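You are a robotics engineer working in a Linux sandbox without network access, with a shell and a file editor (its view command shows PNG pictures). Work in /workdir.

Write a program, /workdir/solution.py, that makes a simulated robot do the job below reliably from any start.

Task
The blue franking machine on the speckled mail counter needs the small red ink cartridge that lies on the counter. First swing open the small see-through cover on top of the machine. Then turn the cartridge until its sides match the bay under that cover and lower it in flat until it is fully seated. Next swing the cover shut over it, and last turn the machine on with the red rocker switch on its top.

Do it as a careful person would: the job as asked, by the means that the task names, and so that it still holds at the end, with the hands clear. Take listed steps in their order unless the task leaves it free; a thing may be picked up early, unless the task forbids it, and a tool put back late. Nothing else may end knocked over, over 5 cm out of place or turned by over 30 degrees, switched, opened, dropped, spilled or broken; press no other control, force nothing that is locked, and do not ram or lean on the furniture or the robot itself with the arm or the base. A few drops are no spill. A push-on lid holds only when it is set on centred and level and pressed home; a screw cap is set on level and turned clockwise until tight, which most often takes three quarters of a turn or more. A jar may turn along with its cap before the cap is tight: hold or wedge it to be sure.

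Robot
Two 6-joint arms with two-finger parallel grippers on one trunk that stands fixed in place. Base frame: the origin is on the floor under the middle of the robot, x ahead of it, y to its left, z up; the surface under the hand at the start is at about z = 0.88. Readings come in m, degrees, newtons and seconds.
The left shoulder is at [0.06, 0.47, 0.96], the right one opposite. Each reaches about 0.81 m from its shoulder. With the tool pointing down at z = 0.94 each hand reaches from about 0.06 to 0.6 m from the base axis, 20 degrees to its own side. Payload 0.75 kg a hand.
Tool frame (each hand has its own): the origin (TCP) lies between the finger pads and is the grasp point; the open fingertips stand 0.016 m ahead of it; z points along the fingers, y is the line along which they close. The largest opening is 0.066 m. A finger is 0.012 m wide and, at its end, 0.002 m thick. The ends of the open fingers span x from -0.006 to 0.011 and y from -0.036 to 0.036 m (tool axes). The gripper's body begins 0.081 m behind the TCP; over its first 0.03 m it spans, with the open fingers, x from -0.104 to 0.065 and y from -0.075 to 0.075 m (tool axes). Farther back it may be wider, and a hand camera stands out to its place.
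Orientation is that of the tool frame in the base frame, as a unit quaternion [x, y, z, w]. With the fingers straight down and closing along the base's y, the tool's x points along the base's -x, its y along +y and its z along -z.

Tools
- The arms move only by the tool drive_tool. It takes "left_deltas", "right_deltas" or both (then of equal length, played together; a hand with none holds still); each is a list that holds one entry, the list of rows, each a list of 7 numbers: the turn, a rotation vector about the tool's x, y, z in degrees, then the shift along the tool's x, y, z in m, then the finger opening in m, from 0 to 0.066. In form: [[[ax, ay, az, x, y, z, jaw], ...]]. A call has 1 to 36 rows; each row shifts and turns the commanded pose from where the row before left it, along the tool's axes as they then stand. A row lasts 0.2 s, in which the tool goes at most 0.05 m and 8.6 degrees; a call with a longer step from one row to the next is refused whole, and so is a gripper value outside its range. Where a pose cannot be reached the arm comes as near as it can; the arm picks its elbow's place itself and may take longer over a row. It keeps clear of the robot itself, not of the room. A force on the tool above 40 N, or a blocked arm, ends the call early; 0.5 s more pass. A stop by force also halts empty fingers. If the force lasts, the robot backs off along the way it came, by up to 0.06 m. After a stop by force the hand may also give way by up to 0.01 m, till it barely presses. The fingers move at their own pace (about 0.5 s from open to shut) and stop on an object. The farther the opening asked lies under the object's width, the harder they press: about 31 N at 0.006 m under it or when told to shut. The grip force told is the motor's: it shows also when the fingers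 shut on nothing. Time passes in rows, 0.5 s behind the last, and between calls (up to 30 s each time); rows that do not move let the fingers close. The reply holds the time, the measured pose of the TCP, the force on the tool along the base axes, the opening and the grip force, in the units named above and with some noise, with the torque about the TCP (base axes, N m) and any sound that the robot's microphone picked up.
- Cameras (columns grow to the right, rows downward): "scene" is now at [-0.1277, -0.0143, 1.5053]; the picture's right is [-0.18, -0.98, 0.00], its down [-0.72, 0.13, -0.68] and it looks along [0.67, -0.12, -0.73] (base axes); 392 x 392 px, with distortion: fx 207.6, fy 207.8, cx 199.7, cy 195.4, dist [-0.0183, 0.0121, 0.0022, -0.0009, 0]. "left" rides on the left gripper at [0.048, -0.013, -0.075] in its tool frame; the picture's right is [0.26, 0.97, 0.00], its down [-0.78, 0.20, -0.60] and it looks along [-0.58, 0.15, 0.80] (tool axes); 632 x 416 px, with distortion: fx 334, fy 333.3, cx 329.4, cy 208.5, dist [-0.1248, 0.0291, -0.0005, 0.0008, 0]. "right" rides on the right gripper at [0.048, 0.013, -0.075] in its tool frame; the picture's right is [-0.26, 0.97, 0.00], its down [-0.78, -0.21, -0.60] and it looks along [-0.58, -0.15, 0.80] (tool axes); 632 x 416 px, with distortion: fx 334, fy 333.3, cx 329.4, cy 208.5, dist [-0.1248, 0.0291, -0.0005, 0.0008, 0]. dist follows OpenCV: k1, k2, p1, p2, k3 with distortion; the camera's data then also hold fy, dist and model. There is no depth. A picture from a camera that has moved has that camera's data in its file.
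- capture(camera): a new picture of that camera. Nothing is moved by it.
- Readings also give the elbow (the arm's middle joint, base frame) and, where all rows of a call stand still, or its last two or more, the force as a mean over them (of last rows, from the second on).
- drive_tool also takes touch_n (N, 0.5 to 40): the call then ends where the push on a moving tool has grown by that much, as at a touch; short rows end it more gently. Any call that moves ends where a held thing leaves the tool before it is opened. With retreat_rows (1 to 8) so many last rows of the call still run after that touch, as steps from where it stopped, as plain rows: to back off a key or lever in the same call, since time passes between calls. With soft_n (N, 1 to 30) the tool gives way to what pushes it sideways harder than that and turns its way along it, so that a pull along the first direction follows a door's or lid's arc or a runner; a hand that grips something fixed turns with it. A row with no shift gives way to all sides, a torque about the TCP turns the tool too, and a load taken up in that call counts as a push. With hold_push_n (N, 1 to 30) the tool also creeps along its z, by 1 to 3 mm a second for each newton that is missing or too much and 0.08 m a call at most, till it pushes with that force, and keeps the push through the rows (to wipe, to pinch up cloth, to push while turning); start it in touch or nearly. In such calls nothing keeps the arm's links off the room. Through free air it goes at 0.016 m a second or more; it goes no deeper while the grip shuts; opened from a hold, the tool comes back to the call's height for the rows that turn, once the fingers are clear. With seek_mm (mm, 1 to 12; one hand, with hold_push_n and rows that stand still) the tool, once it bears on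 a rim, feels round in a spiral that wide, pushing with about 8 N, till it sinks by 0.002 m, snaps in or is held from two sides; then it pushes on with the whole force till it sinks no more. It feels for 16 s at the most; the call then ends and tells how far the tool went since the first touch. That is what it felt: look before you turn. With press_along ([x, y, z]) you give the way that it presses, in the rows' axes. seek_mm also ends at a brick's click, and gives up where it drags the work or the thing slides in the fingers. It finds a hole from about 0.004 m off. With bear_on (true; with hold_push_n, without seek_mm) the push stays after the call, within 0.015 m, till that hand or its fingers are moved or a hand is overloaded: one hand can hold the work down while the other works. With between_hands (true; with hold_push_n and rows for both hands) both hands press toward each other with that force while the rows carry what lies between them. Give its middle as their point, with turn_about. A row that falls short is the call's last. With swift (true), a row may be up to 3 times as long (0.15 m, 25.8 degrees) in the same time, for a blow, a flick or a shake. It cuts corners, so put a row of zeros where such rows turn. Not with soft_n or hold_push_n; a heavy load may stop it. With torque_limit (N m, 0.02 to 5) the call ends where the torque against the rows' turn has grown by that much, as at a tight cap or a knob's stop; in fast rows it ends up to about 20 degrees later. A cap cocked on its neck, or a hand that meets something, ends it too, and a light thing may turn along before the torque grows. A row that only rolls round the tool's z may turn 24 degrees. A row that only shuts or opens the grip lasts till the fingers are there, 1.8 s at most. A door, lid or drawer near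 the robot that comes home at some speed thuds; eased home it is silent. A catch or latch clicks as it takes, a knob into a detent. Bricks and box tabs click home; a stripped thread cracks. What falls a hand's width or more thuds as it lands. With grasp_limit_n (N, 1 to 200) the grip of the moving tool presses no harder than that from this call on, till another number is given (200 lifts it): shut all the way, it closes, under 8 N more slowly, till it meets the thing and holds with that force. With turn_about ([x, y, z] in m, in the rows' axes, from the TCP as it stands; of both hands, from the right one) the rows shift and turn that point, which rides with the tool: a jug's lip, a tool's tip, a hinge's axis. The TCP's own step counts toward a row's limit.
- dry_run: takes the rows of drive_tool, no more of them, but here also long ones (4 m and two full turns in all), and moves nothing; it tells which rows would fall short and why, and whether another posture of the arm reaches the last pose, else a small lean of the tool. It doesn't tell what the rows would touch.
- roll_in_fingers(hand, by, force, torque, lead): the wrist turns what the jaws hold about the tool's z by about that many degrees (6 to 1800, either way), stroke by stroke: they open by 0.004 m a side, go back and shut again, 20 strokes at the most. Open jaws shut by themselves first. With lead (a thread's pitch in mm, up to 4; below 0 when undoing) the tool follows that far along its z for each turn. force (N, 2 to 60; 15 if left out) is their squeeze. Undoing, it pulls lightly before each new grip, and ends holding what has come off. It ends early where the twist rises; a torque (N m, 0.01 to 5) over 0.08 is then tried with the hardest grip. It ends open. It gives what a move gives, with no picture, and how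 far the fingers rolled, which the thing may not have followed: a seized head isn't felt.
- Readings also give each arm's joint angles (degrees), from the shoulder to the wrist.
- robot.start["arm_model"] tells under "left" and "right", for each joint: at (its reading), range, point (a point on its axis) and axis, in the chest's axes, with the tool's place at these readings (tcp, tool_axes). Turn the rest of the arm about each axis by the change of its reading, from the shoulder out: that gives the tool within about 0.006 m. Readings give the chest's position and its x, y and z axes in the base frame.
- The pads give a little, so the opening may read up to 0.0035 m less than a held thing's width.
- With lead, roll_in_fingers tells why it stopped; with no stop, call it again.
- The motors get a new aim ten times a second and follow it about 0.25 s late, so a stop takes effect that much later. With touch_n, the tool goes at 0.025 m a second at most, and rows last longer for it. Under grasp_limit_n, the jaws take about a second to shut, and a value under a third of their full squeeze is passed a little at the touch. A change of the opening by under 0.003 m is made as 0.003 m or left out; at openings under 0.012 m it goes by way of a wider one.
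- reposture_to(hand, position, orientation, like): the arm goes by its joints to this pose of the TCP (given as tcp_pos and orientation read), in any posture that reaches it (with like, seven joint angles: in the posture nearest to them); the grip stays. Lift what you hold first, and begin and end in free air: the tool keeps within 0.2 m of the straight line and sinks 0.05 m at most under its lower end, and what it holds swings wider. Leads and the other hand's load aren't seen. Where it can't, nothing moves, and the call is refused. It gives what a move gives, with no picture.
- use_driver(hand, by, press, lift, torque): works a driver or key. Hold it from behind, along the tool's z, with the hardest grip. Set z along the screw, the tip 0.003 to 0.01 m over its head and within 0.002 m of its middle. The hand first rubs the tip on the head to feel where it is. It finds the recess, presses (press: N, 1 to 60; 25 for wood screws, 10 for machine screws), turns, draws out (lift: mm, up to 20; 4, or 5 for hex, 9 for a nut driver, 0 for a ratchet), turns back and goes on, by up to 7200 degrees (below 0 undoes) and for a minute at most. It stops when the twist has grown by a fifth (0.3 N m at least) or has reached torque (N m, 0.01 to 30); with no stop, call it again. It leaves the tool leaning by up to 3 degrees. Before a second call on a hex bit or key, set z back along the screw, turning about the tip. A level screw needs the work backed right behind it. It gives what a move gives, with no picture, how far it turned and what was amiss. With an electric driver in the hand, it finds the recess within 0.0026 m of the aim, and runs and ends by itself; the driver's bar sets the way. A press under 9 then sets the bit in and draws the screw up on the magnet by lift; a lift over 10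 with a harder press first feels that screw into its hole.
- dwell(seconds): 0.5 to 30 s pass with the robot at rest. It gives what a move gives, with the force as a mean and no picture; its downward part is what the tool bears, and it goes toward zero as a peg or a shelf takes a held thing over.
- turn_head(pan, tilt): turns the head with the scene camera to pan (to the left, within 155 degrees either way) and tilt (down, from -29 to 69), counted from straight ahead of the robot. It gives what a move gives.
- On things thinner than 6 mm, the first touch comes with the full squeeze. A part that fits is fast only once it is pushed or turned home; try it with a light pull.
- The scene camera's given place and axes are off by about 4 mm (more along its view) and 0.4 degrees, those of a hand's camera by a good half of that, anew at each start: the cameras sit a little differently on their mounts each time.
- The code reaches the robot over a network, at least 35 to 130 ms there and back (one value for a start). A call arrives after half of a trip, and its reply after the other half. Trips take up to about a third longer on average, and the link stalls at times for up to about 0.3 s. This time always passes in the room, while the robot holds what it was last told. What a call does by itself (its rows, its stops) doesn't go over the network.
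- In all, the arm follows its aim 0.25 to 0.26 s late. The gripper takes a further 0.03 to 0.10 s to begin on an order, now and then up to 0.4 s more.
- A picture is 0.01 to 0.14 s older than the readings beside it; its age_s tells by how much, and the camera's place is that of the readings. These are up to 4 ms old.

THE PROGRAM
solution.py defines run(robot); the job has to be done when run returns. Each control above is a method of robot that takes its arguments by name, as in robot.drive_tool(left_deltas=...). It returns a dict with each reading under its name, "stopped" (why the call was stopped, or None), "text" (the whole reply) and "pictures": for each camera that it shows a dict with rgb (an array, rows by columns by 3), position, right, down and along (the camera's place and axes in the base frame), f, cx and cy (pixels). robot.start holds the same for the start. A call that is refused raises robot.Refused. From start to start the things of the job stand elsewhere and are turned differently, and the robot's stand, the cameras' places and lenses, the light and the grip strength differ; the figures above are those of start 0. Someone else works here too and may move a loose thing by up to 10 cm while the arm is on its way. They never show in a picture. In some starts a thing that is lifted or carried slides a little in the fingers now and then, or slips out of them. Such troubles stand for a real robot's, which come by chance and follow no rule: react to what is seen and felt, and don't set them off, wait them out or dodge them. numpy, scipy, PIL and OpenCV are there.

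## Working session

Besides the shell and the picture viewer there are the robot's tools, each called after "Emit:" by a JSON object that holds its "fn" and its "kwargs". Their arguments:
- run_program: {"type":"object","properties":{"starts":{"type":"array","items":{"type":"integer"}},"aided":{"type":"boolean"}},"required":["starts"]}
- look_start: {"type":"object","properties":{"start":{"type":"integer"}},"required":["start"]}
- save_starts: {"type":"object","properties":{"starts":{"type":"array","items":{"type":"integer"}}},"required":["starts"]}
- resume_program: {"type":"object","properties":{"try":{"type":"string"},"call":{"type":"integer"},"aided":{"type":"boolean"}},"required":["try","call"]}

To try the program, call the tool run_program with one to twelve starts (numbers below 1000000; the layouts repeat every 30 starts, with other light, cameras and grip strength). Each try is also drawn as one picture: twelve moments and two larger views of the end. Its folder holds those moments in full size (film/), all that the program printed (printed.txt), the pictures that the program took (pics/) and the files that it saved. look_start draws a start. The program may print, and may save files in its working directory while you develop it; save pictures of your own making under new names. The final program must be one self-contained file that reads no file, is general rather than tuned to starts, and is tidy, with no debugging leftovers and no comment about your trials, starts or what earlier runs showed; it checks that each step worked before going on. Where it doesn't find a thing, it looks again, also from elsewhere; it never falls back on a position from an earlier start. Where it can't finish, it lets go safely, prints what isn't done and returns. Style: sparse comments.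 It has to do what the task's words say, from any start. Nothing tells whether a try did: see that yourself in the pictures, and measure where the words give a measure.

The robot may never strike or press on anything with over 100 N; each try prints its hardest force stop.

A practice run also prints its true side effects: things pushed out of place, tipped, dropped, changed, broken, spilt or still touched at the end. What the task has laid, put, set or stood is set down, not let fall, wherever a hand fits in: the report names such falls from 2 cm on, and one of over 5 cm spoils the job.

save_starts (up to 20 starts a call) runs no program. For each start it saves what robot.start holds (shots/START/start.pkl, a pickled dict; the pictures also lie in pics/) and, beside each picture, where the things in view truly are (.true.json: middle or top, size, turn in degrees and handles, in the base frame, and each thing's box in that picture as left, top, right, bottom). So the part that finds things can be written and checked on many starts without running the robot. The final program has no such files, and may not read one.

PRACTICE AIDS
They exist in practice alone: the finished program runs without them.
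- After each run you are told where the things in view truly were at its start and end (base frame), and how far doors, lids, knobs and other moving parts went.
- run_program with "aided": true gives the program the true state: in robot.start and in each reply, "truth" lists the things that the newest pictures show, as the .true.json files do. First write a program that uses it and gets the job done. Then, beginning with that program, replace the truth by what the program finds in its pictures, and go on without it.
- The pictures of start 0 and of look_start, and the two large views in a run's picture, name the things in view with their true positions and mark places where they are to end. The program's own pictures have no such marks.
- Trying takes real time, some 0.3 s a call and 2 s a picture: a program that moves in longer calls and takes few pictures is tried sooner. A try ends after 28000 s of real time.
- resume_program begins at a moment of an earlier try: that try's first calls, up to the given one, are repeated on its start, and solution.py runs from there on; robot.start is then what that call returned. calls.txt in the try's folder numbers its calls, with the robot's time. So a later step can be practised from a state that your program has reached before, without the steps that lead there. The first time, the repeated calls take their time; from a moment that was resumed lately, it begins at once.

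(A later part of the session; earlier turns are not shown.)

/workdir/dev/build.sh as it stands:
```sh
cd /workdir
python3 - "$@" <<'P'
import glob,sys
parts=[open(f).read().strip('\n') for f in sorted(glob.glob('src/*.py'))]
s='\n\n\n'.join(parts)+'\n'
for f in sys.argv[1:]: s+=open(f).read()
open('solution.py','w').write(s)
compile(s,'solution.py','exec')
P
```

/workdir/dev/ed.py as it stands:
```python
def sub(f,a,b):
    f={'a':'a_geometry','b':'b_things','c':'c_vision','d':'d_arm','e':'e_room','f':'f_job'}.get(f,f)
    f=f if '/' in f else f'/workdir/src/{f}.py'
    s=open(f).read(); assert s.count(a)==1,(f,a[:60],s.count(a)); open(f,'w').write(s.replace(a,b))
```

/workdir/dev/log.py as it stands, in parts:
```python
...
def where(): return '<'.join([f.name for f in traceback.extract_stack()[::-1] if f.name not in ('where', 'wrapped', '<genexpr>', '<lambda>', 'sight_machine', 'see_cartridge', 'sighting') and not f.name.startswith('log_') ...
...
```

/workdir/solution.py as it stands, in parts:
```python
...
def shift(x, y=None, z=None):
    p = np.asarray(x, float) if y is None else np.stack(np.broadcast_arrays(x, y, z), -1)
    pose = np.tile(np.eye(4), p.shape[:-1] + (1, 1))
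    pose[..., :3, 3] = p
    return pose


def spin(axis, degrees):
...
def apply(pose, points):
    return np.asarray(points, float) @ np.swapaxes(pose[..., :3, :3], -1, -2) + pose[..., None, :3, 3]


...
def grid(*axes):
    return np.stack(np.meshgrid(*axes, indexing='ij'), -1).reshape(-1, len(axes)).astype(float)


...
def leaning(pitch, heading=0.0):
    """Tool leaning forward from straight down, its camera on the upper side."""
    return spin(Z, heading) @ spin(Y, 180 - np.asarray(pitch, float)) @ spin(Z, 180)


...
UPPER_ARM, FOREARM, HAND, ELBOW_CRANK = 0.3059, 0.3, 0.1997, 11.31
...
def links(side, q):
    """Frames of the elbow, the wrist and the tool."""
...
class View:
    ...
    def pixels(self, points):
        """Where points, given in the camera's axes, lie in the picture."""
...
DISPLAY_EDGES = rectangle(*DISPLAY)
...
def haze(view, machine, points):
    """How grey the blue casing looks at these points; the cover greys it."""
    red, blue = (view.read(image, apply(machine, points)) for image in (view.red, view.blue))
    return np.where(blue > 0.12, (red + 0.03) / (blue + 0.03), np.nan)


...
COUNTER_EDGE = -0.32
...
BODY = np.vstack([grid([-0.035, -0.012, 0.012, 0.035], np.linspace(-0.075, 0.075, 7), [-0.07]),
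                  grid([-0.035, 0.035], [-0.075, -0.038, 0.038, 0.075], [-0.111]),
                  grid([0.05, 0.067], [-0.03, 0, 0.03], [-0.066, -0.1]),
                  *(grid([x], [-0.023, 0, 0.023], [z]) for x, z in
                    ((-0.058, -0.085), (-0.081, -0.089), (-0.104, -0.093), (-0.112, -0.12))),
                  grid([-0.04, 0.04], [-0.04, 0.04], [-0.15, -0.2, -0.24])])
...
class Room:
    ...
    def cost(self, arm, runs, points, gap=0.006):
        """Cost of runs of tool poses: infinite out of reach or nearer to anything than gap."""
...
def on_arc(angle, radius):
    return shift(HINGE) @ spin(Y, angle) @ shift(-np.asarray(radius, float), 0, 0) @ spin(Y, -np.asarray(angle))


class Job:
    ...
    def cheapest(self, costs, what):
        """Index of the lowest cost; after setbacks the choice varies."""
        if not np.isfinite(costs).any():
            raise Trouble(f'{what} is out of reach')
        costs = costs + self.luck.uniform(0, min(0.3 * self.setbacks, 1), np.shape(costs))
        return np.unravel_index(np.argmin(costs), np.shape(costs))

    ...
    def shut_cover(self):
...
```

```bash
cd /workdir/dev && cp -r ../src ../src_bak14 && python3 - <<'E'
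from ed import sub
sub('b','''def links(side, q):
    """Frames of the elbow, the wrist and the tool."""
''','''def forward(side, q):
    """The tool's pose at these joint angles."""
''')
sub('b','''    return elbow, wrist, wrist @ spin(Y, q[4]) @ spin(Z, side * q[5]) @ shift(0, 0, HAND)


def forward(side, q):
    return links(side, q)[2]
''','''    return wrist @ spin(Y, q[4]) @ spin(Z, side * q[5]) @ shift(0, 0, HAND)
''')
sub('c','''    here, outside, onward = (view.pixels(apply(pose, edges[:, 0] + 1e-4 * step)) for step in (0, edges[:, 1], edges[:, 2]))
''','''    steps = 0, edges[:, 1], edges[:, 2]
    here, outside, onward = (view.pixels(apply(pose, edges[:, 0] + 1e-4 * step)) for step in steps)
''')
sub('c','''np.where(flank_shows, 2.5, 0.8)), (view.red, DISPLAY_EDGES, 0.07, 1.5, 0.8)]''','''np.where(flank_shows, 2.5, 0.8)),
                (view.red, DISPLAY_EDGES, 0.07, 1.5, 0.8)]''')
sub('c','''    inside, outside = (np.nanpercentile(haze(view, machine, points), 30) for points in (back_wall, [*front_wall, *deck]))
    return inside - outside < 0.1
''','''    inside, outside = haze(view, machine, back_wall), haze(view, machine, [*front_wall, *deck])
    return np.nanpercentile(inside, 30) - np.nanpercentile(outside, 30) < 0.1
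''')
sub('d','''        rows = np.maximum(np.linalg.norm(moves[:, 3:], axis=1) / step, np.linalg.norm(moves[:, :3], axis=1) / min(7, 350 * step))
''','''        turns, shifts = np.linalg.norm(moves.reshape(-1, 2, 3), axis=2).T
        rows = np.maximum(shifts / step, turns / min(7, 350 * step))
''')
sub('f','''        options = grid(pitches, [8, 14, 20, 25, 30, 37, 45], [-45, -30, -15, 0, 15, 30, 45])

        def weigh(arm):
            runs = places @ leaning(options[:, :1], arm.side * options[:, 1:2]) @ spin(Z, arm.side * options[:, 2:]) @ shift(-tips)
            return runs, self.room.cost(arm, self.room.machine @ runs, points) + np.abs(options) @ [0.04, 0.02, 0.03]

        arm = self.arms[self.cheapest([weigh(arm)[1].min() + 0.5 * (arm is not self.busy) for arm in self.arms], what)[0]]
''','''        options = grid(pitches, [8, 14, 20, 25, 30, 37, 45], [-45, -30, -15, 0, 15, 30, 45])
        pitch, heading, roll = options.T[..., None]

        def weigh(arm):
            runs = places @ leaning(pitch, arm.side * heading) @ spin(Z, arm.side * roll) @ shift(-tips)
            return runs, self.room.cost(arm, self.room.machine @ runs, points) + np.abs(options) @ [0.04, 0.02, 0.03]

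        by_arm = [weigh(arm)[1].min() + 0.5 * (arm is not self.busy) for arm in self.arms]
        arm = self.arms[self.cheapest(by_arm, what)[0]]
''')
sub('f','''        for _ in range(3):
            spots = grid([-0.085, -0.11, -0.14], [0.02, 0.06, 0.1], [0.1], [62, 72], [8 * arm.side, 20 * arm.side])
            places = shift(spots[:, :3]) @ leaning(spots[:, 3], spots[:, 4])
            costs = self.room.cost(arm, self.room.machine @ places[:, None], BODY) + np.abs(spots - spots[0]) @ [10, 8, 0, 0.03, 0.02]
''','''        spots = grid([-0.085, -0.11, -0.14], [0.02, 0.06, 0.1], [0.1], [62, 72], [8 * arm.side, 20 * arm.side])
        places = shift(spots[:, :3]) @ leaning(spots[:, 3], spots[:, 4])
        drawbacks = np.abs(spots - spots[0]) @ [10, 8, 0, 0.03, 0.02]
        for _ in range(3):
            costs = self.room.cost(arm, self.room.machine @ places[:, None], BODY) + drawbacks
''')
sub('f','''            spots = grid([0.06, 0.085], np.linspace(-0.2, 0.2, 9), np.arange(0, 360, turn))
            front = apply(self.room.counter, [[COUNTER_EDGE, 0, 0]])[0, X]
            places = ((shift(front + spots[:, 0], spots[:, 1], 0) @ spin(Z, spots[:, 2]))[:, None] @ faces).reshape(-1, 4, 4)
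''','''            x, y, heading = grid([0.06, 0.085], np.linspace(-0.2, 0.2, 9), np.arange(0, 360, turn)).T
            front = apply(self.room.counter, [[COUNTER_EDGE, 0, 0]])[0, X]
            places = ((shift(front + x, y, 0) @ spin(Z, heading))[:, None] @ faces).reshape(-1, 4, 4)
''')
sub('f','''        angles = np.linspace(20, 101, 10)
        places = np.array([shift(-0.055, 0, 0.03), shift(-0.0295, 0, 0.029), *on_arc(angles, 0.054 - 8e-5 * angles), shift(-0.03, 0, 0.09)])
''','''        """Lifts the cover's front lip with the shut fingertips, and follows its arc."""
        angles = np.linspace(20, 101, 10)
        lifting = on_arc(angles, 0.054 - 8e-5 * angles)
        places = np.array([shift(-0.055, 0, 0.03), shift(-0.0295, 0, 0.029), *lifting, shift(-0.03, 0, 0.09)])
''')
sub('f','''    def shut_cover(self):
''','''    def shut_cover(self):
        """Draws the cover forward by its top edge, and presses it into its catch."""
''')
E
cd .. && sh dev/build.sh && awk 'length>120 {print FNR": "length}' solution.py; wc -l solution.py; grep -n "print\|open(\|truth\|pickle" solution.py; cp solution.py dev/clean_v1.py
```

```text
1248 solution.py
570:    def open(self):
894:            arm.open()
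966:            arm.open()
1245:            print(f'Not done: {", ".join(name for name, _, _ in steps[number:])} ({reason}).')
```

Emit:
{"fn": "run_program", "kwargs": {"starts": [117,118,127,136,133,145,141,149,120,121]}}

```text
start 117: the program ran to its end; ended at 175 s after 91 calls; force stops 0; side effects: none; picture: runs/016_start117/film.png
truly, at the start (base frame, m): franker ink cartridge middle [0.274, 0.094, 0.896], turned 68.0 degrees; franker ink bay top [0.556, -0.08, 1.019], turned -90.0 degrees; tax notice middle [0.4, -0.35, 0.88], its own corners [[0.257, -0.247, 0.881], [0.264, -0.463, 0.881], [0.543, -0.453, 0.88], [0.536, -0.237, 0.88]], 100% lying open; outgoing post tray middle [0.38, -0.66, 0.905], turned -90.0 degrees; annual accounts middle [0.53, -0.66, 0.998], turned -90.0 degrees; audit report middle [0.572, -0.66, 0.998], turned -90.0 degrees; report cooling rack middle [0.56, -0.66, 0.935], turned -90.0 degrees; franking machine refill key middle [0.444, -0.12, 0.991], slid to -0.0 (shut 0.0, open 0.002)
truly, at the end (base frame, m): franker ink cover middle [0.552, -0.08, 1.058], turned to -0.0 degrees (shut 0.0, open 100.0); franker ink cartridge middle [0.556, -0.08, 1.036], turned 90.0 degrees; franker ink bay top [0.555, -0.08, 1.019], turned -90.0 degrees; tax notice middle [0.4, -0.35, 0.88], its own corners [[0.257, -0.247, 0.881], [0.264, -0.463, 0.881], [0.543, -0.453, 0.88], [0.536, -0.237, 0.88]], 100% lying open; outgoing post tray middle [0.38, -0.66, 0.905], turned -90.0 degrees; annual accounts middle [0.53, -0.66, 0.998], turned -90.0 degrees; audit report middle [0.572, -0.66, 0.998], turned -90.0 degrees; report cooling rack middle [0.56, -0.66, 0.935], turned -90.0 degrees; franking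 machine refill key middle [0.444, -0.12, 0.991], slid to -0.0 (shut 0.0, open 0.002)
truly, parts that move: franking machine refill key slides from 0 (shut) to 2 (open) mm: -0 at the start, -0 to -0 on the way, -0 at the end; franking machine priority key slides from 0 (shut) to 2 (open) mm: -0 at the start, -0 to -0 on the way, -0 at the end; franking machine large key slides from 0 (shut) to 2 (open) mm: -0 at the start, -0 to -0 on the way, -0 at the end; franking machine letter key slides from 0 (shut) to 2 (open) mm: -0 at the start, -0 to -0 on the way, -0 at the end; second mail drawer slides from 0 (shut) to 390 (open) mm: 0 at the start, 0 to 0 on the way, 0 at the end; franker ink cover turns from 0 (shut) to 100 (open) degrees: -0 at the start, -0 to 100 on the way, -0 at the end; franking machine power switch turns from -12 (shut) to 12 (open) degrees: -12 at the start, -12 to 12 on the way, 11.9 at the end; franking machine zero key slides from 0 (shut) to 2 (open) mm: -0 at the start, -0 to -0 on the way, -0 at the end

start 118: the program ran to its end; ended at 209 s after 107 calls; force stops 0; side effects: none; picture: runs/016_start118/film.png
truly, at the start (base frame, m): franker ink cover middle [0.602, -0.28, 1.058], turned to -0.0 degrees (shut 0.0, open 100.0); franker ink cartridge middle [0.344, 0.092, 0.896], turned -46.0 degrees; franker ink bay top [0.606, -0.28, 1.019], turned -90.0 degrees; franking machine power switch middle [0.62, -0.15, 1.018], turned to -12.0 degrees (shut -12.0, open 12.0); franking machine refill key middle [0.494, -0.32, 0.991], slid to -0.0 (shut 0.0, open 0.002); franking machine priority key middle [0.494, -0.27, 0.991], slid to -0.0 (shut 0.0, open 0.002); tax notice middle [0.45, -0.55, 0.88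], its own corners [[0.307, -0.447, 0.881], [0.314, -0.663, 0.881], [0.593, -0.653, 0.88], [0.586, -0.438, 0.88]], 100% lying open; franking machine large key middle [0.494, -0.225, 0.991], slid to -0.0 (shut 0.0, open 0.002); franking machine letter key middle [0.494, -0.18, 0.991], slid to -0.0 (shut 0.0, open 0.002); franking machine middle [0.558, -0.19, 0.968], turned -90.0 degrees
truly, at the end (base frame, m): franker ink cover middle [0.601, -0.28, 1.058], turned to -0.0 degrees (shut 0.0, open 100.0); franker ink cartridge middle [0.604, -0.28, 1.036], turned -87.0 degrees; franker ink bay top [0.605, -0.28, 1.019], turned -90.0 degrees; franking machine power switch middle [0.621, -0.15, 1.018], turned to 11.9 degrees (shut -12.0, open 12.0); franking machine refill key middle [0.494, -0.32, 0.991], slid to -0.0 (shut 0.0, open 0.002); franking machine priority key middle [0.494, -0.27, 0.991], slid to -0.0 (shut 0.0, open 0.002); tax notice middle [0.45, -0.55, 0.88], its own corners [[0.307, -0.447, 0.881], [0.314, -0.663, 0.881], [0.593, -0.653, 0.88], [0.586, -0.438, 0.88]], 100% lying open; franking machine large key middle [0.494, -0.225, 0.991], slid to -0.0 (shut 0.0, open 0.002); franking machine letter key middle [0.494, -0.18, 0.991], slid to -0.0 (shut 0.0, open 0.002); franking machine middle [0.558, -0.19, 0.968], turned -90.0 degrees; franking machine seven key middle [0.599, -0.182, 1.017], slid to -0.0 (shut 0.0, open 0.002)
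truly, parts that move: franker ink cover turns from 0 (shut) to 100 (open) degrees: -0 at the start, -0 to 100 on the way, -0 at the end; franking machine power switch turns from -12 (shut) to 12 (open) degrees: -12 at the start, -12 to 12 on the way, 11.9 at the end; franking machine refill key slides from 0 (shut) to 2 (open) mm: -0 at the start, -0 to -0 on the way, -0 at the end; franking machine priority key slides from 0 (shut) to 2 (open) mm: -0 at the start, -0 to -0 on the way, -0 at the end; franking machine large key slides from 0 (shut) to 2 (open) mm: -0 at the start, -0 to -0 on the way, -0 at the end; franking machine letter key slides from 0 (shut) to 2 (open) mm: -0 at the start, -0 to -0 on the way, -0 at the end; second mail drawer slides from 0 (shut) to 390 (open) mm: 0 at the start, 0 to 0 on the way, 0 at the end; franking machine zero key slides from 0 (shut) to 2 (open) mm: -0 at the start, -0 to -0 on the way, -0 at the end

start 127: the program ran to its end; ended at 165 s after 88 calls; force stops 0; side effects: none; picture: runs/016_start127/film.png
truly, at the start (base frame, m): franker ink cartridge middle [0.283, 0.352, 0.896], turned 170.0 degrees; franker ink bay top [0.556, 0.02, 1.019], turned -90.0 degrees; outgoing post tray middle [0.38, -0.56, 0.905], turned -90.0 degrees; annual accounts middle [0.53, -0.56, 0.998], turned -90.0 degrees; audit report middle [0.572, -0.56, 0.998], turned -90.0 degrees; report cooling rack middle [0.56, -0.56, 0.935], turned -90.0 degrees; tax notice middle [0.4, -0.25, 0.88], its own corners [[0.257, -0.147, 0.881], [0.264, -0.363, 0.881], [0.543, -0.353, 0.88], [0.536, -0.138, 0.88]], 100% lying open; franking machine letter key middle [0.444, 0.12, 0.991], slid to -0.0 (shut 0.0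, open 0.002)
truly, at the end (base frame, m): franker ink cover middle [0.552, 0.02, 1.058], turned to -0.0 degrees (shut 0.0, open 100.0); franker ink cartridge middle [0.554, 0.018, 1.036], turned -89.0 degrees; franker ink bay top [0.556, 0.02, 1.019], turned -90.0 degrees; franking machine power switch middle [0.571, 0.15, 1.018], turned to 12.0 degrees (shut -12.0, open 12.0); outgoing post tray middle [0.38, -0.56, 0.905], turned -90.0 degrees; annual accounts middle [0.53, -0.56, 0.998], turned -90.0 degrees; audit report middle [0.572, -0.56, 0.998], turned -90.0 degrees; report cooling rack middle [0.56, -0.56, 0.935], turned -90.0 degrees; tax notice middle [0.4, -0.25, 0.88], its own corners [[0.257, -0.147, 0.881], [0.264, -0.363, 0.881], [0.543, -0.353, 0.88], [0.536, -0.138, 0.88]], 100% lying open; franking machine letter key middle [0.444, 0.12, 0.991], slid to -0.0 (shut 0.0, open 0.002)
truly, parts that move: franking machine letter key slides from 0 (shut) to 2 (open) mm: -0 at the start, -0 to -0 on the way, -0 at the end; franking machine large key slides from 0 (shut) to 2 (open) mm: -0 at the start, -0 to -0 on the way, -0 at the end; franking machine priority key slides from 0 (shut) to 2 (open) mm: -0 at the start, -0 to -0 on the way, -0 at the end; franking machine refill key slides from 0 (shut) to 2 (open) mm: -0 at the start, -0 to -0 on the way, -0 at the end; second mail drawer slides from 0 (shut) to 390 (open) mm: 0 at the start, 0 to 0 on the way, 0 at the end; franker ink cover turns from 0 (shut) to 100 (open) degrees: -0 at the start, -0 to 100 on the way, -0 at the end; franking machine power switch turns from -12 (shut) to 12 (open) degrees: -12 at the start, -12 to 12 on the way, 12 at the end; franking machine zero key slides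 from 0 (shut) to 2 (open) mm: -0 at the start, -0 to -0 on the way, -0 at the end

start 136: the program ran to its end; ended at 119 s after 69 calls; force stops 0; side effects: none; picture: runs/016_start136/film.png
truly, at the start (base frame, m): franker ink cover middle [0.552, 0.02, 1.058], turned to -0.0 degrees (shut 0.0, open 100.0); franker ink cartridge middle [0.323, 0.267, 0.896], turned 123.0 degrees; franker ink bay top [0.556, 0.02, 1.019], turned -90.0 degrees; outgoing post tray middle [0.38, -0.56, 0.905], turned -90.0 degrees; annual accounts middle [0.53, -0.56, 0.998], turned -90.0 degrees; audit report middle [0.572, -0.56, 0.998], turned -90.0 degrees; report cooling rack middle [0.56, -0.56, 0.935], turned -90.0 degrees; tax notice middle [0.4, -0.25, 0.88], its own corners [[0.257, -0.147, 0.881], [0.264, -0.363, 0.881], [0.543, -0.353, 0.88], [0.536, -0.138, 0.88]], 100% lying open; franking machine letter key middle [0.444, 0.12, 0.991], slid to -0.0 (shut 0.0, open 0.002); first mail drawer middle [0.452, 0.425, 0.737], slid to 0.0 (shut 0.0, open 0.39)
truly, at the end (base frame, m): franker ink cover middle [0.551, 0.02, 1.058], turned to -0.0 degrees (shut 0.0, open 100.0); franker ink cartridge middle [0.556, 0.019, 1.036], turned 91.0 degrees; franker ink bay top [0.555, 0.02, 1.019], turned -90.0 degrees; franking machine power switch middle [0.571, 0.15, 1.018], turned to 12.0 degrees (shut -12.0, open 12.0); outgoing post tray middle [0.38, -0.56, 0.905], turned -90.0 degrees; annual accounts middle [0.53, -0.56, 0.998], turned -90.0 degrees; audit report middle [0.572, -0.56, 0.998], turned -90.0 degrees; report cooling rack middle [0.56, -0.56, 0.935], turned -90.0 degrees; tax notice middle [0.4, -0.25, 0.88], its own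 corners [[0.257, -0.147, 0.881], [0.264, -0.363, 0.881], [0.543, -0.353, 0.88], [0.536, -0.138, 0.88]], 100% lying open; franking machine letter key middle [0.444, 0.12, 0.991], slid to -0.0 (shut 0.0, open 0.002)
truly, parts that move: franker ink cover turns from 0 (shut) to 100 (open) degrees: -0 at the start, -0 to 100 on the way, -0 at the end; franking machine letter key slides from 0 (shut) to 2 (open) mm: -0 at the start, -0 to -0 on the way, -0 at the end; first mail drawer slides from 0 (shut) to 390 (open) mm: 0 at the start, 0 to 0 on the way, 0 at the end; franking machine priority key slides from 0 (shut) to 2 (open) mm: -0 at the start, -0 to -0 on the way, -0 at the end; franking machine large key slides from 0 (shut) to 2 (open) mm: -0 at the start, -0 to -0 on the way, -0 at the end; franking machine refill key slides from 0 (shut) to 2 (open) mm: -0 at the start, -0 to -0 on the way, -0 at the end; second mail drawer slides from 0 (shut) to 390 (open) mm: 0 at the start, 0 to 0 on the way, 0 at the end; franking machine power switch turns from -12 (shut) to 12 (open) degrees: -12 at the start, -12 to 12 on the way, 12 at the end

start 133: the program ran to its end; ended at 200 s after 105 calls; force stops 0; side effects: none; picture: runs/016_start133/film.png
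truly, at the start (base frame, m): franker ink cartridge middle [0.355, 0.144, 0.896], turned 33.0 degrees; franker ink bay top [0.606, -0.03, 1.019], turned -90.0 degrees; outgoing post tray middle [0.43, -0.61, 0.905], turned -90.0 degrees; annual accounts middle [0.58, -0.61, 0.998], turned -90.0 degrees; tax notice middle [0.45, -0.3, 0.88], its own corners [[0.307, -0.197, 0.881], [0.314, -0.413, 0.881], [0.593, -0.403, 0.88], [0.586, -0.187, 0.88]], 100% lying open; audit report middle [0.622, -0.61, 0.998], turned -90.0 degrees; report cooling rack middle [0.61, -0.61, 0.935], turned -90.0 degrees
truly, at the end (base frame, m): franker ink cover middle [0.602, -0.03, 1.058], turned to -0.0 degrees (shut 0.0, open 100.0); franker ink cartridge middle [0.605, -0.028, 1.036], turned -93.0 degrees; franker ink bay top [0.606, -0.03, 1.019], turned -90.0 degrees; outgoing post tray middle [0.43, -0.61, 0.905], turned -90.0 degrees; annual accounts middle [0.58, -0.61, 0.998], turned -90.0 degrees; tax notice middle [0.45, -0.3, 0.88], its own corners [[0.307, -0.197, 0.881], [0.314, -0.413, 0.881], [0.593, -0.403, 0.88], [0.586, -0.187, 0.88]], 100% lying open; audit report middle [0.622, -0.61, 0.998], turned -90.0 degrees; report cooling rack middle [0.61, -0.61, 0.935], turned -90.0 degrees
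truly, parts that move: franker ink cover turns from 0 (shut) to 100 (open) degrees: -0 at the start, -0 to 100 on the way, -0 at the end; franking machine priority key slides from 0 (shut) to 2 (open) mm: -0 at the start, -0 to -0 on the way, -0 at the end; franking machine large key slides from 0 (shut) to 2 (open) mm: -0 at the start, -0 to -0 on the way, -0 at the end; franking machine refill key slides from 0 (shut) to 2 (open) mm: -0 at the start, -0 to -0 on the way, -0 at the end; franking machine letter key slides from 0 (shut) to 2 (open) mm: -0 at the start, -0 to -0 on the way, -0 at the end; second mail drawer slides from 0 (shut) to 390 (open) mm: 0 at the start, 0 to 0 on the way, 0 at the end; franking machine power switch turns from -12 (shut) to 12 (open) degrees: -12 at the start, -12 to 12 on the way, 12 at the end; franking machine zero key slides from 0 (shut) to 2 (open) mm: -0 at the start, -0 to -0 on the way, -0 at the end

start 145: the program ran to its end; ended at 146 s after 86 calls; force stops 0; side effects: none; picture: runs/016_start145/film.png
truly, at the start (base frame, m): franker ink cartridge middle [0.435, 0.0, 0.896], turned -39.0 degrees; franker ink bay top [0.655, -0.23, 1.019], turned -90.0 degrees; tax notice middle [0.5, -0.5, 0.88], its own corners [[0.357, -0.397, 0.881], [0.364, -0.613, 0.881], [0.643, -0.603, 0.88], [0.636, -0.388, 0.88]], 100% lying open; franking machine refill key middle [0.544, -0.27, 0.991], slid to -0.0 (shut 0.0, open 0.002); franking machine priority key middle [0.544, -0.22, 0.991], slid to -0.0 (shut 0.0, open 0.002); franking machine large key middle [0.544, -0.175, 0.991], slid to -0.0 (shut 0.0, open 0.002); franking machine letter key middle [0.544, -0.13, 0.991], slid to -0.0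 (shut 0.0, open 0.002)
truly, at the end (base frame, m): franker ink cover middle [0.652, -0.23, 1.058], turned to -0.0 degrees (shut 0.0, open 100.0); franker ink cartridge middle [0.656, -0.23, 1.036], turned -86.0 degrees; franker ink bay top [0.655, -0.23, 1.019], turned -90.0 degrees; tax notice middle [0.5, -0.5, 0.88], its own corners [[0.357, -0.397, 0.881], [0.364, -0.613, 0.881], [0.643, -0.603, 0.88], [0.636, -0.388, 0.88]], 100% lying open; franking machine refill key middle [0.544, -0.27, 0.991], slid to -0.0 (shut 0.0, open 0.002); franking machine priority key middle [0.544, -0.22, 0.991], slid to -0.0 (shut 0.0, open 0.002); franking machine large key middle [0.544, -0.175, 0.991], slid to -0.0 (shut 0.0, open 0.002)
truly, parts that move: franking machine refill key slides from 0 (shut) to 2 (open) mm: -0 at the start, -0 to -0 on the way, -0 at the end; franking machine priority key slides from 0 (shut) to 2 (open) mm: -0 at the start, -0 to -0 on the way, -0 at the end; franking machine large key slides from 0 (shut) to 2 (open) mm: -0 at the start, -0 to -0 on the way, -0 at the end; franking machine letter key slides from 0 (shut) to 2 (open) mm: -0 at the start, -0 to -0 on the way, -0 at the end; second mail drawer slides from 0 (shut) to 390 (open) mm: 0 at the start, 0 to 0 on the way, 0 at the end; franker ink cover turns from 0 (shut) to 100 (open) degrees: -0 at the start, -0 to 100 on the way, -0 at the end; franking machine power switch turns from -12 (shut) to 12 (open) degrees: -12 at the start, -12 to 12 on the way, 12 at the end; franking machine zero key slides from 0 (shut) to 2 (open) mm: -0 at the start, -0 to -0 on the way, -0 at the end

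start 141: the program ran to its end; ended at 192 s after 109 calls; force stops 0; side effects: none; picture: runs/016_start141/film.png
truly, at the start (base frame, m): franker ink cover middle [0.652, -0.28, 1.058], turned to -0.0 degrees (shut 0.0, open 100.0); franker ink cartridge middle [0.397, 0.113, 0.896], turned 92.0 degrees; franker ink bay top [0.655, -0.28, 1.019], turned -90.0 degrees; franking machine refill key middle [0.544, -0.32, 0.991], slid to -0.0 (shut 0.0, open 0.002); tax notice middle [0.5, -0.55, 0.88], its own corners [[0.357, -0.447, 0.881], [0.365, -0.663, 0.881], [0.643, -0.653, 0.88], [0.636, -0.437, 0.88]], 100% lying open; franking machine priority key middle [0.544, -0.27, 0.991], slid to -0.0 (shut 0.0, open 0.002); franking machine large key middle [0.544, -0.225, 0.991], slid to -0.0 (shut 0.0, open 0.002); franking machine letter key middle [0.544, -0.18, 0.991], slid to -0.0 (shut 0.0, open 0.002)
truly, at the end (base frame, m): franker ink cover middle [0.652, -0.28, 1.058], turned to -0.0 degrees (shut 0.0, open 100.0); franker ink cartridge middle [0.658, -0.279, 1.036], turned 91.0 degrees; franker ink bay top [0.655, -0.28, 1.019], turned -90.0 degrees; franking machine refill key middle [0.544, -0.32, 0.991], slid to -0.0 (shut 0.0, open 0.002); tax notice middle [0.5, -0.55, 0.88], its own corners [[0.357, -0.447, 0.881], [0.365, -0.663, 0.881], [0.643, -0.653, 0.88], [0.636, -0.437, 0.88]], 100% lying open; franking machine priority key middle [0.544, -0.27, 0.991], slid to -0.0 (shut 0.0, open 0.002); franking machine large key middle [0.544, -0.225, 0.991], slid to -0.0 (shut 0.0, open 0.002); franking machine letter key middle [0.544, -0.18, 0.991], slid to -0.0 (shut 0.0, open 0.002)
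truly, parts that move: franker ink cover turns from 0 (shut) to 100 (open) degrees: -0 at the start, -0 to 100 on the way, -0 at the end; franking machine refill key slides from 0 (shut) to 2 (open) mm: -0 at the start, -0 to -0 on the way, -0 at the end; franking machine priority key slides from 0 (shut) to 2 (open) mm: -0 at the start, -0 to -0 on the way, -0 at the end; franking machine large key slides from 0 (shut) to 2 (open) mm: -0 at the start, -0 to -0 on the way, -0 at the end; franking machine letter key slides from 0 (shut) to 2 (open) mm: -0 at the start, -0 to -0 on the way, -0 at the end; second mail drawer slides from 0 (shut) to 390 (open) mm: 0 at the start, 0 to 0 on the way, 0 at the end; franking machine power switch turns from -12 (shut) to 12 (open) degrees: -12 at the start, -12 to 12 on the way, 12 at the end; franking machine zero key slides from 0 (shut) to 2 (open) mm: -0 at the start, -0 to -0 on the way, -0 at the end

start 149: the program ran to its end; ended at 182 s after 102 calls; force stops 0; side effects: none; picture: runs/016_start149/film.png
truly, at the start (base frame, m): franker ink cover middle [0.601, -0.03, 1.058], turned to -0.0 degrees (shut 0.0, open 100.0); franker ink cartridge middle [0.34, 0.148, 0.896], turned 95.0 degrees; franker ink bay top [0.605, -0.03, 1.019], turned -90.0 degrees; outgoing post tray middle [0.43, -0.61, 0.905], turned -90.0 degrees; annual accounts middle [0.58, -0.61, 0.998], turned -90.0 degrees; tax notice middle [0.45, -0.3, 0.88], its own corners [[0.307, -0.197, 0.881], [0.315, -0.413, 0.881], [0.593, -0.403, 0.88], [0.586, -0.187, 0.88]], 100% lying open; audit report middle [0.622, -0.61, 0.998], turned -90.0 degrees; report cooling rack middle [0.61, -0.61, 0.935], turned -90.0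 degrees
truly, at the end (base frame, m): franker ink cover middle [0.602, -0.03, 1.058], turned to -0.0 degrees (shut 0.0, open 100.0); franker ink cartridge middle [0.604, -0.031, 1.036], turned 90.0 degrees; franker ink bay top [0.605, -0.03, 1.019], turned -90.0 degrees; franking machine power switch middle [0.621, 0.1, 1.018], turned to 12.0 degrees (shut -12.0, open 12.0); outgoing post tray middle [0.43, -0.61, 0.905], turned -90.0 degrees; annual accounts middle [0.58, -0.61, 0.998], turned -90.0 degrees; tax notice middle [0.45, -0.3, 0.88], its own corners [[0.307, -0.197, 0.881], [0.315, -0.413, 0.881], [0.593, -0.403, 0.88], [0.586, -0.187, 0.88]], 100% lying open; audit report middle [0.622, -0.61, 0.998], turned -90.0 degrees; report cooling rack middle [0.61, -0.61, 0.935], turned -90.0 degrees
truly, parts that move: franker ink cover turns from 0 (shut) to 100 (open) degrees: -0 at the start, -0 to 100 on the way, -0 at the end; franking machine priority key slides from 0 (shut) to 2 (open) mm: -0 at the start, -0 to -0 on the way, -0 at the end; franking machine large key slides from 0 (shut) to 2 (open) mm: -0 at the start, -0 to -0 on the way, -0 at the end; franking machine refill key slides from 0 (shut) to 2 (open) mm: -0 at the start, -0 to -0 on the way, -0 at the end; franking machine letter key slides from 0 (shut) to 2 (open) mm: -0 at the start, -0 to -0 on the way, -0 at the end; second mail drawer slides from 0 (shut) to 390 (open) mm: 0 at the start, 0 to 0 on the way, 0 at the end; franking machine power switch turns from -12 (shut) to 12 (open) degrees: -12 at the start, -12 to 12 on the way, 12 at the end; franking machine zero key slides from 0 (shut) to 2 (open) mm: -0 at the start, -0 to -0 on the way, -0 at the end

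start 120: the program ran to its end; ended at 167 s after 89 calls; force stops 0; side effects: none; picture: runs/016_start120/film.png
truly, at the start (base frame, m): franker ink cover middle [0.602, -0.23, 1.058], turned to -0.0 degrees (shut 0.0, open 100.0); franker ink cartridge middle [0.385, 0.145, 0.896], turned -24.0 degrees; franker ink bay top [0.606, -0.23, 1.019], turned -90.0 degrees; tax notice middle [0.45, -0.5, 0.88], its own corners [[0.307, -0.397, 0.881], [0.315, -0.613, 0.881], [0.593, -0.603, 0.88], [0.586, -0.388, 0.88]], 100% lying open; franking machine refill key middle [0.494, -0.27, 0.991], slid to -0.0 (shut 0.0, open 0.002); franking machine priority key middle [0.494, -0.22, 0.991], slid to -0.0 (shut 0.0, open 0.002); franking machine large key middle [0.494, -0.175, 0.991], slid to -0.0 (shut 0.0, open 0.002); franking machine letter key middle [0.494, -0.13, 0.991], slid to -0.0 (shut 0.0, open 0.002); franking machine nine key middle [0.599, -0.172, 1.017], slid to -0.0 (shut 0.0, open 0.002); outgoing post tray middle [0.43, -0.81, 0.905], turned -90.0 degrees
truly, at the end (base frame, m): franker ink cover middle [0.602, -0.23, 1.058], turned to -0.0 degrees (shut 0.0, open 100.0); franker ink cartridge middle [0.608, -0.228, 1.036], turned -91.0 degrees; franker ink bay top [0.605, -0.23, 1.019], turned -90.0 degrees; tax notice middle [0.45, -0.5, 0.88], its own corners [[0.307, -0.397, 0.881], [0.315, -0.613, 0.881], [0.593, -0.603, 0.88], [0.586, -0.388, 0.88]], 100% lying open; franking machine refill key middle [0.494, -0.27, 0.991], slid to -0.0 (shut 0.0, open 0.002); franking machine priority key middle [0.494, -0.22, 0.991], slid to -0.0 (shut 0.0, open 0.002); franking machine large key middle [0.494, -0.175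, 0.991], slid to -0.0 (shut 0.0, open 0.002); franking machine letter key middle [0.494, -0.13, 0.991], slid to -0.0 (shut 0.0, open 0.002); franking machine nine key middle [0.599, -0.172, 1.017], slid to -0.0 (shut 0.0, open 0.002)
truly, parts that move: franker ink cover turns from 0 (shut) to 100 (open) degrees: -0 at the start, -0 to 100 on the way, -0 at the end; franking machine refill key slides from 0 (shut) to 2 (open) mm: -0 at the start, -0 to -0 on the way, -0 at the end; franking machine priority key slides from 0 (shut) to 2 (open) mm: -0 at the start, -0 to -0 on the way, -0 at the end; franking machine large key slides from 0 (shut) to 2 (open) mm: -0 at the start, -0 to -0 on the way, -0 at the end; franking machine letter key slides from 0 (shut) to 2 (open) mm: -0 at the start, -0 to -0 on the way, -0 at the end; franking machine nine key slides from 0 (shut) to 2 (open) mm: -0 at the start, -0 to -0 on the way, -0 at the end; second mail drawer slides from 0 (shut) to 390 (open) mm: 0 at the start, 0 to 0 on the way, 0 at the end; franking machine power switch turns from -12 (shut) to 12 (open) degrees: -12 at the start, -12 to 12 on the way, 12 at the end

start 121: the program ran to its end; ended at 122 s after 72 calls; force stops 0; side effects: none; picture: runs/016_start121/film.png
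truly, at the start (base frame, m): franker ink cover middle [0.552, -0.18, 1.058], turned to -0.0 degrees (shut 0.0, open 100.0); franker ink cartridge middle [0.263, 0.035, 0.896], turned -41.0 degrees; franker ink bay top [0.556, -0.18, 1.019], turned -90.0 degrees; tax notice middle [0.4, -0.45, 0.88], its own corners [[0.257, -0.347, 0.881], [0.264, -0.563, 0.881], [0.543, -0.553, 0.88], [0.536, -0.338, 0.88]], 100% lying open; franking machine refill key middle [0.444, -0.22, 0.991], slid to -0.0 (shut 0.0, open 0.002); franking machine priority key middle [0.444, -0.17, 0.991], slid to -0.0 (shut 0.0, open 0.002); outgoing post tray middle [0.38, -0.76, 0.905], turned -90.0 degrees; annual accounts middle [0.53, -0.76, 0.998], turned -90.0 degrees; franking machine large key middle [0.444, -0.125, 0.991], slid to -0.0 (shut 0.0, open 0.002); audit report middle [0.572, -0.76, 0.998], turned -90.0 degrees; franking machine letter key middle [0.444, -0.08, 0.991], slid to -0.0 (shut 0.0, open 0.002)
truly, at the end (base frame, m): franker ink cover middle [0.552, -0.18, 1.058], turned to -0.0 degrees (shut 0.0, open 100.0); franker ink cartridge middle [0.554, -0.178, 1.036], turned -89.0 degrees; franker ink bay top [0.556, -0.18, 1.019], turned -90.0 degrees; tax notice middle [0.4, -0.45, 0.88], its own corners [[0.257, -0.347, 0.881], [0.264, -0.563, 0.881], [0.543, -0.553, 0.88], [0.536, -0.338, 0.88]], 100% lying open; franking machine refill key middle [0.444, -0.22, 0.991], slid to -0.0 (shut 0.0, open 0.002); franking machine priority key middle [0.444, -0.17, 0.991], slid to -0.0 (shut 0.0, open 0.002); outgoing post tray middle [0.38, -0.76, 0.905], turned -90.0 degrees; annual accounts middle [0.53, -0.76, 0.998], turned -90.0 degrees; franking machine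 large key middle [0.444, -0.125, 0.991], slid to -0.0 (shut 0.0, open 0.002); audit report middle [0.572, -0.76, 0.998], turned -90.0 degrees; franking machine letter key middle [0.444, -0.08, 0.991], slid to -0.0 (shut 0.0, open 0.002)
truly, parts that move: franker ink cover turns from 0 (shut) to 100 (open) degrees: -0 at the start, -0 to 100 on the way, -0 at the end; franking machine refill key slides from 0 (shut) to 2 (open) mm: -0 at the start, -0 to -0 on the way, -0 at the end; franking machine priority key slides from 0 (shut) to 2 (open) mm: -0 at the start, -0 to -0 on the way, -0 at the end; franking machine large key slides from 0 (shut) to 2 (open) mm: -0 at the start, -0 to -0 on the way, -0 at the end; franking machine letter key slides from 0 (shut) to 2 (open) mm: -0 at the start, -0 to -0 on the way, -0 at the end; second mail drawer slides from 0 (shut) to 390 (open) mm: 0 at the start, 0 to 0 on the way, 0 at the end; franking machine power switch turns from -12 (shut) to 12 (open) degrees: -12 at the start, -12 to 12 on the way, 12 at the end; franking machine zero key slides from 0 (shut) to 2 (open) mm: -0 at the start, -0 to -0 on the way, -0 at the end
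```

View /workdir/runs/016_start118/film.png

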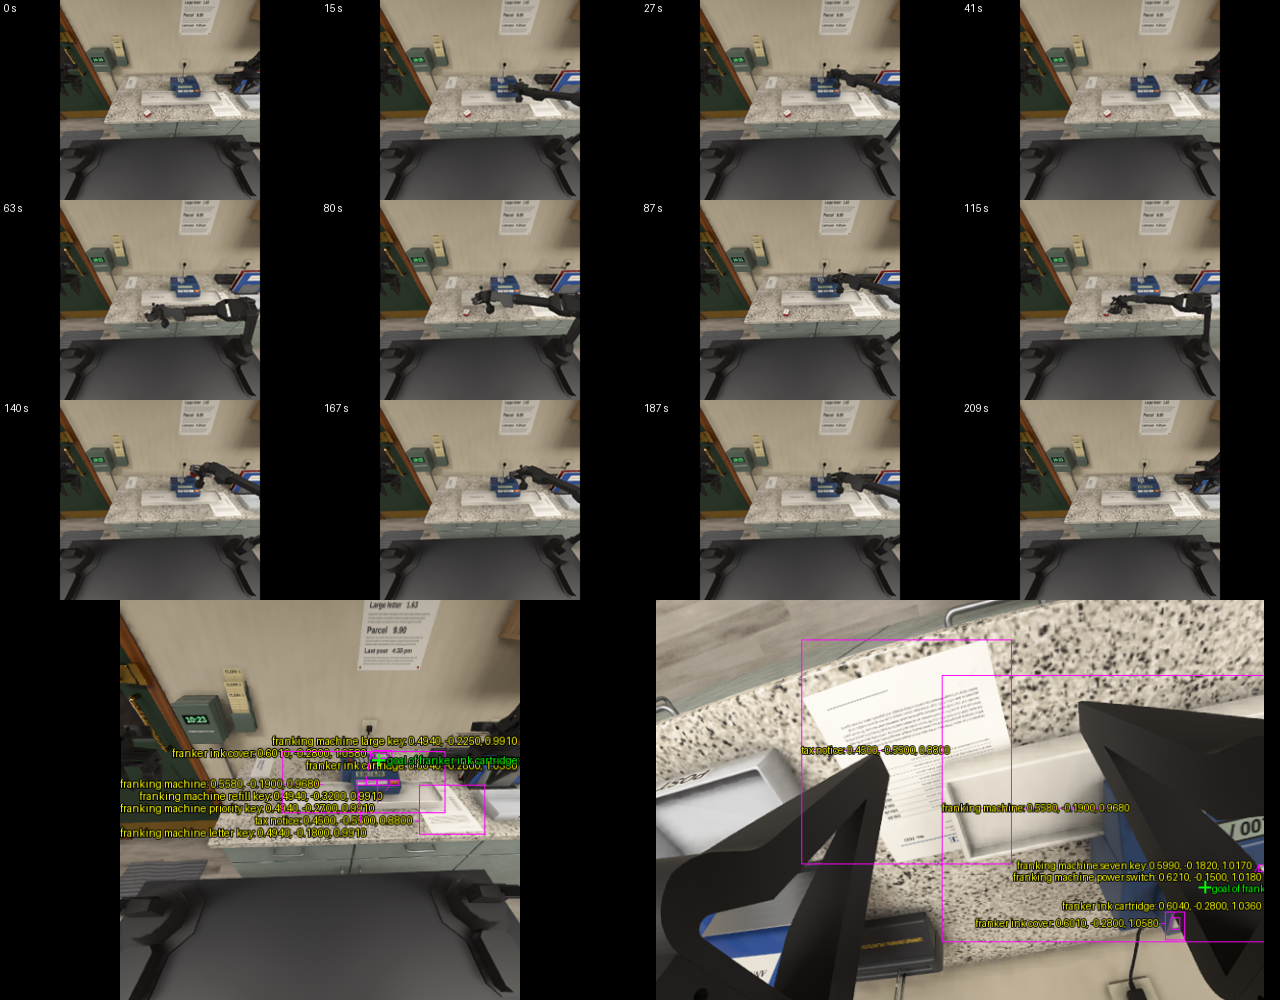

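```bash
cd /workdir && sed -n 1,6p runs/016_start118/calls.txt | cut -c1-200; echo; grep -il "left the tool\|thud\|stopped" runs/016_*/calls.txt; wc -c runs/016_*/printed.txt; ls runs/016_start118 runs/016_start118/film
```

```text
1 0.2 s capture
2 1.1 s reposture_to
3 8.9 s drive_tool
4 11.8 s drive_tool
5 11.9 s capture
6 14.5 s drive_tool

0 runs/016_start117/printed.txt
0 runs/016_start118/printed.txt
0 runs/016_start120/printed.txt
0 runs/016_start121/printed.txt
0 runs/016_start127/printed.txt
0 runs/016_start133/printed.txt
0 runs/016_start136/printed.txt
0 runs/016_start141/printed.txt
0 runs/016_start145/printed.txt
0 runs/016_start149/printed.txt
0 total
runs/016_start118:
calls.txt
film
film.png
pics
printed.txt
solution.py

runs/016_start118/film:
00_0s.png
01_15s.png
02_27s.png
03_41s.png
04_63s.png
05_80s.png
06_87s.png
07_115s.png
08_140s.png
09_167s.png
10_187s.png
11_209s.png
```

```bash
cd /workdir/dev && python3 - <<'E'
from ed import sub
sub('f','''    for number, (_, step, attempts) in enumerate(steps):''','''    for number, (aim, step, attempts) in enumerate(steps):''')
sub('f','''                reason = trouble
''','''                print(f'Setback while trying to {aim}: {trouble}.')
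''')
sub('f','''steps[number:])} ({reason}).')''','''steps[number:])}.')''')
E
cd .. && sh dev/build.sh && tail -22 solution.py && cp solution.py dev/clean_v2.py
```

```text
        if not display_is_on(*self.visit_machine(arm)):
            raise Trouble('the display is still blank')


def run(robot):
    job = Job(robot)
    steps = [('find the machine', job.locate_machine, 1), ('open the cover', job.open_cover, 3),
             ('seat the cartridge', job.load_cartridge, 12), ('shut the cover', job.shut_cover, 3),
             ('switch the machine on', job.switch_on, 3)]
    for number, (aim, step, attempts) in enumerate(steps):
        for _ in range(attempts):
            try:
                step()
                break
            except Trouble as trouble:
                print(f'Setback while trying to {aim}: {trouble}.')
                job.recover()
        else:
            print(f'Not done: {", ".join(name for name, _, _ in steps[number:])}.')
            break
    with contextlib.suppress(Trouble):
        job.park()
```

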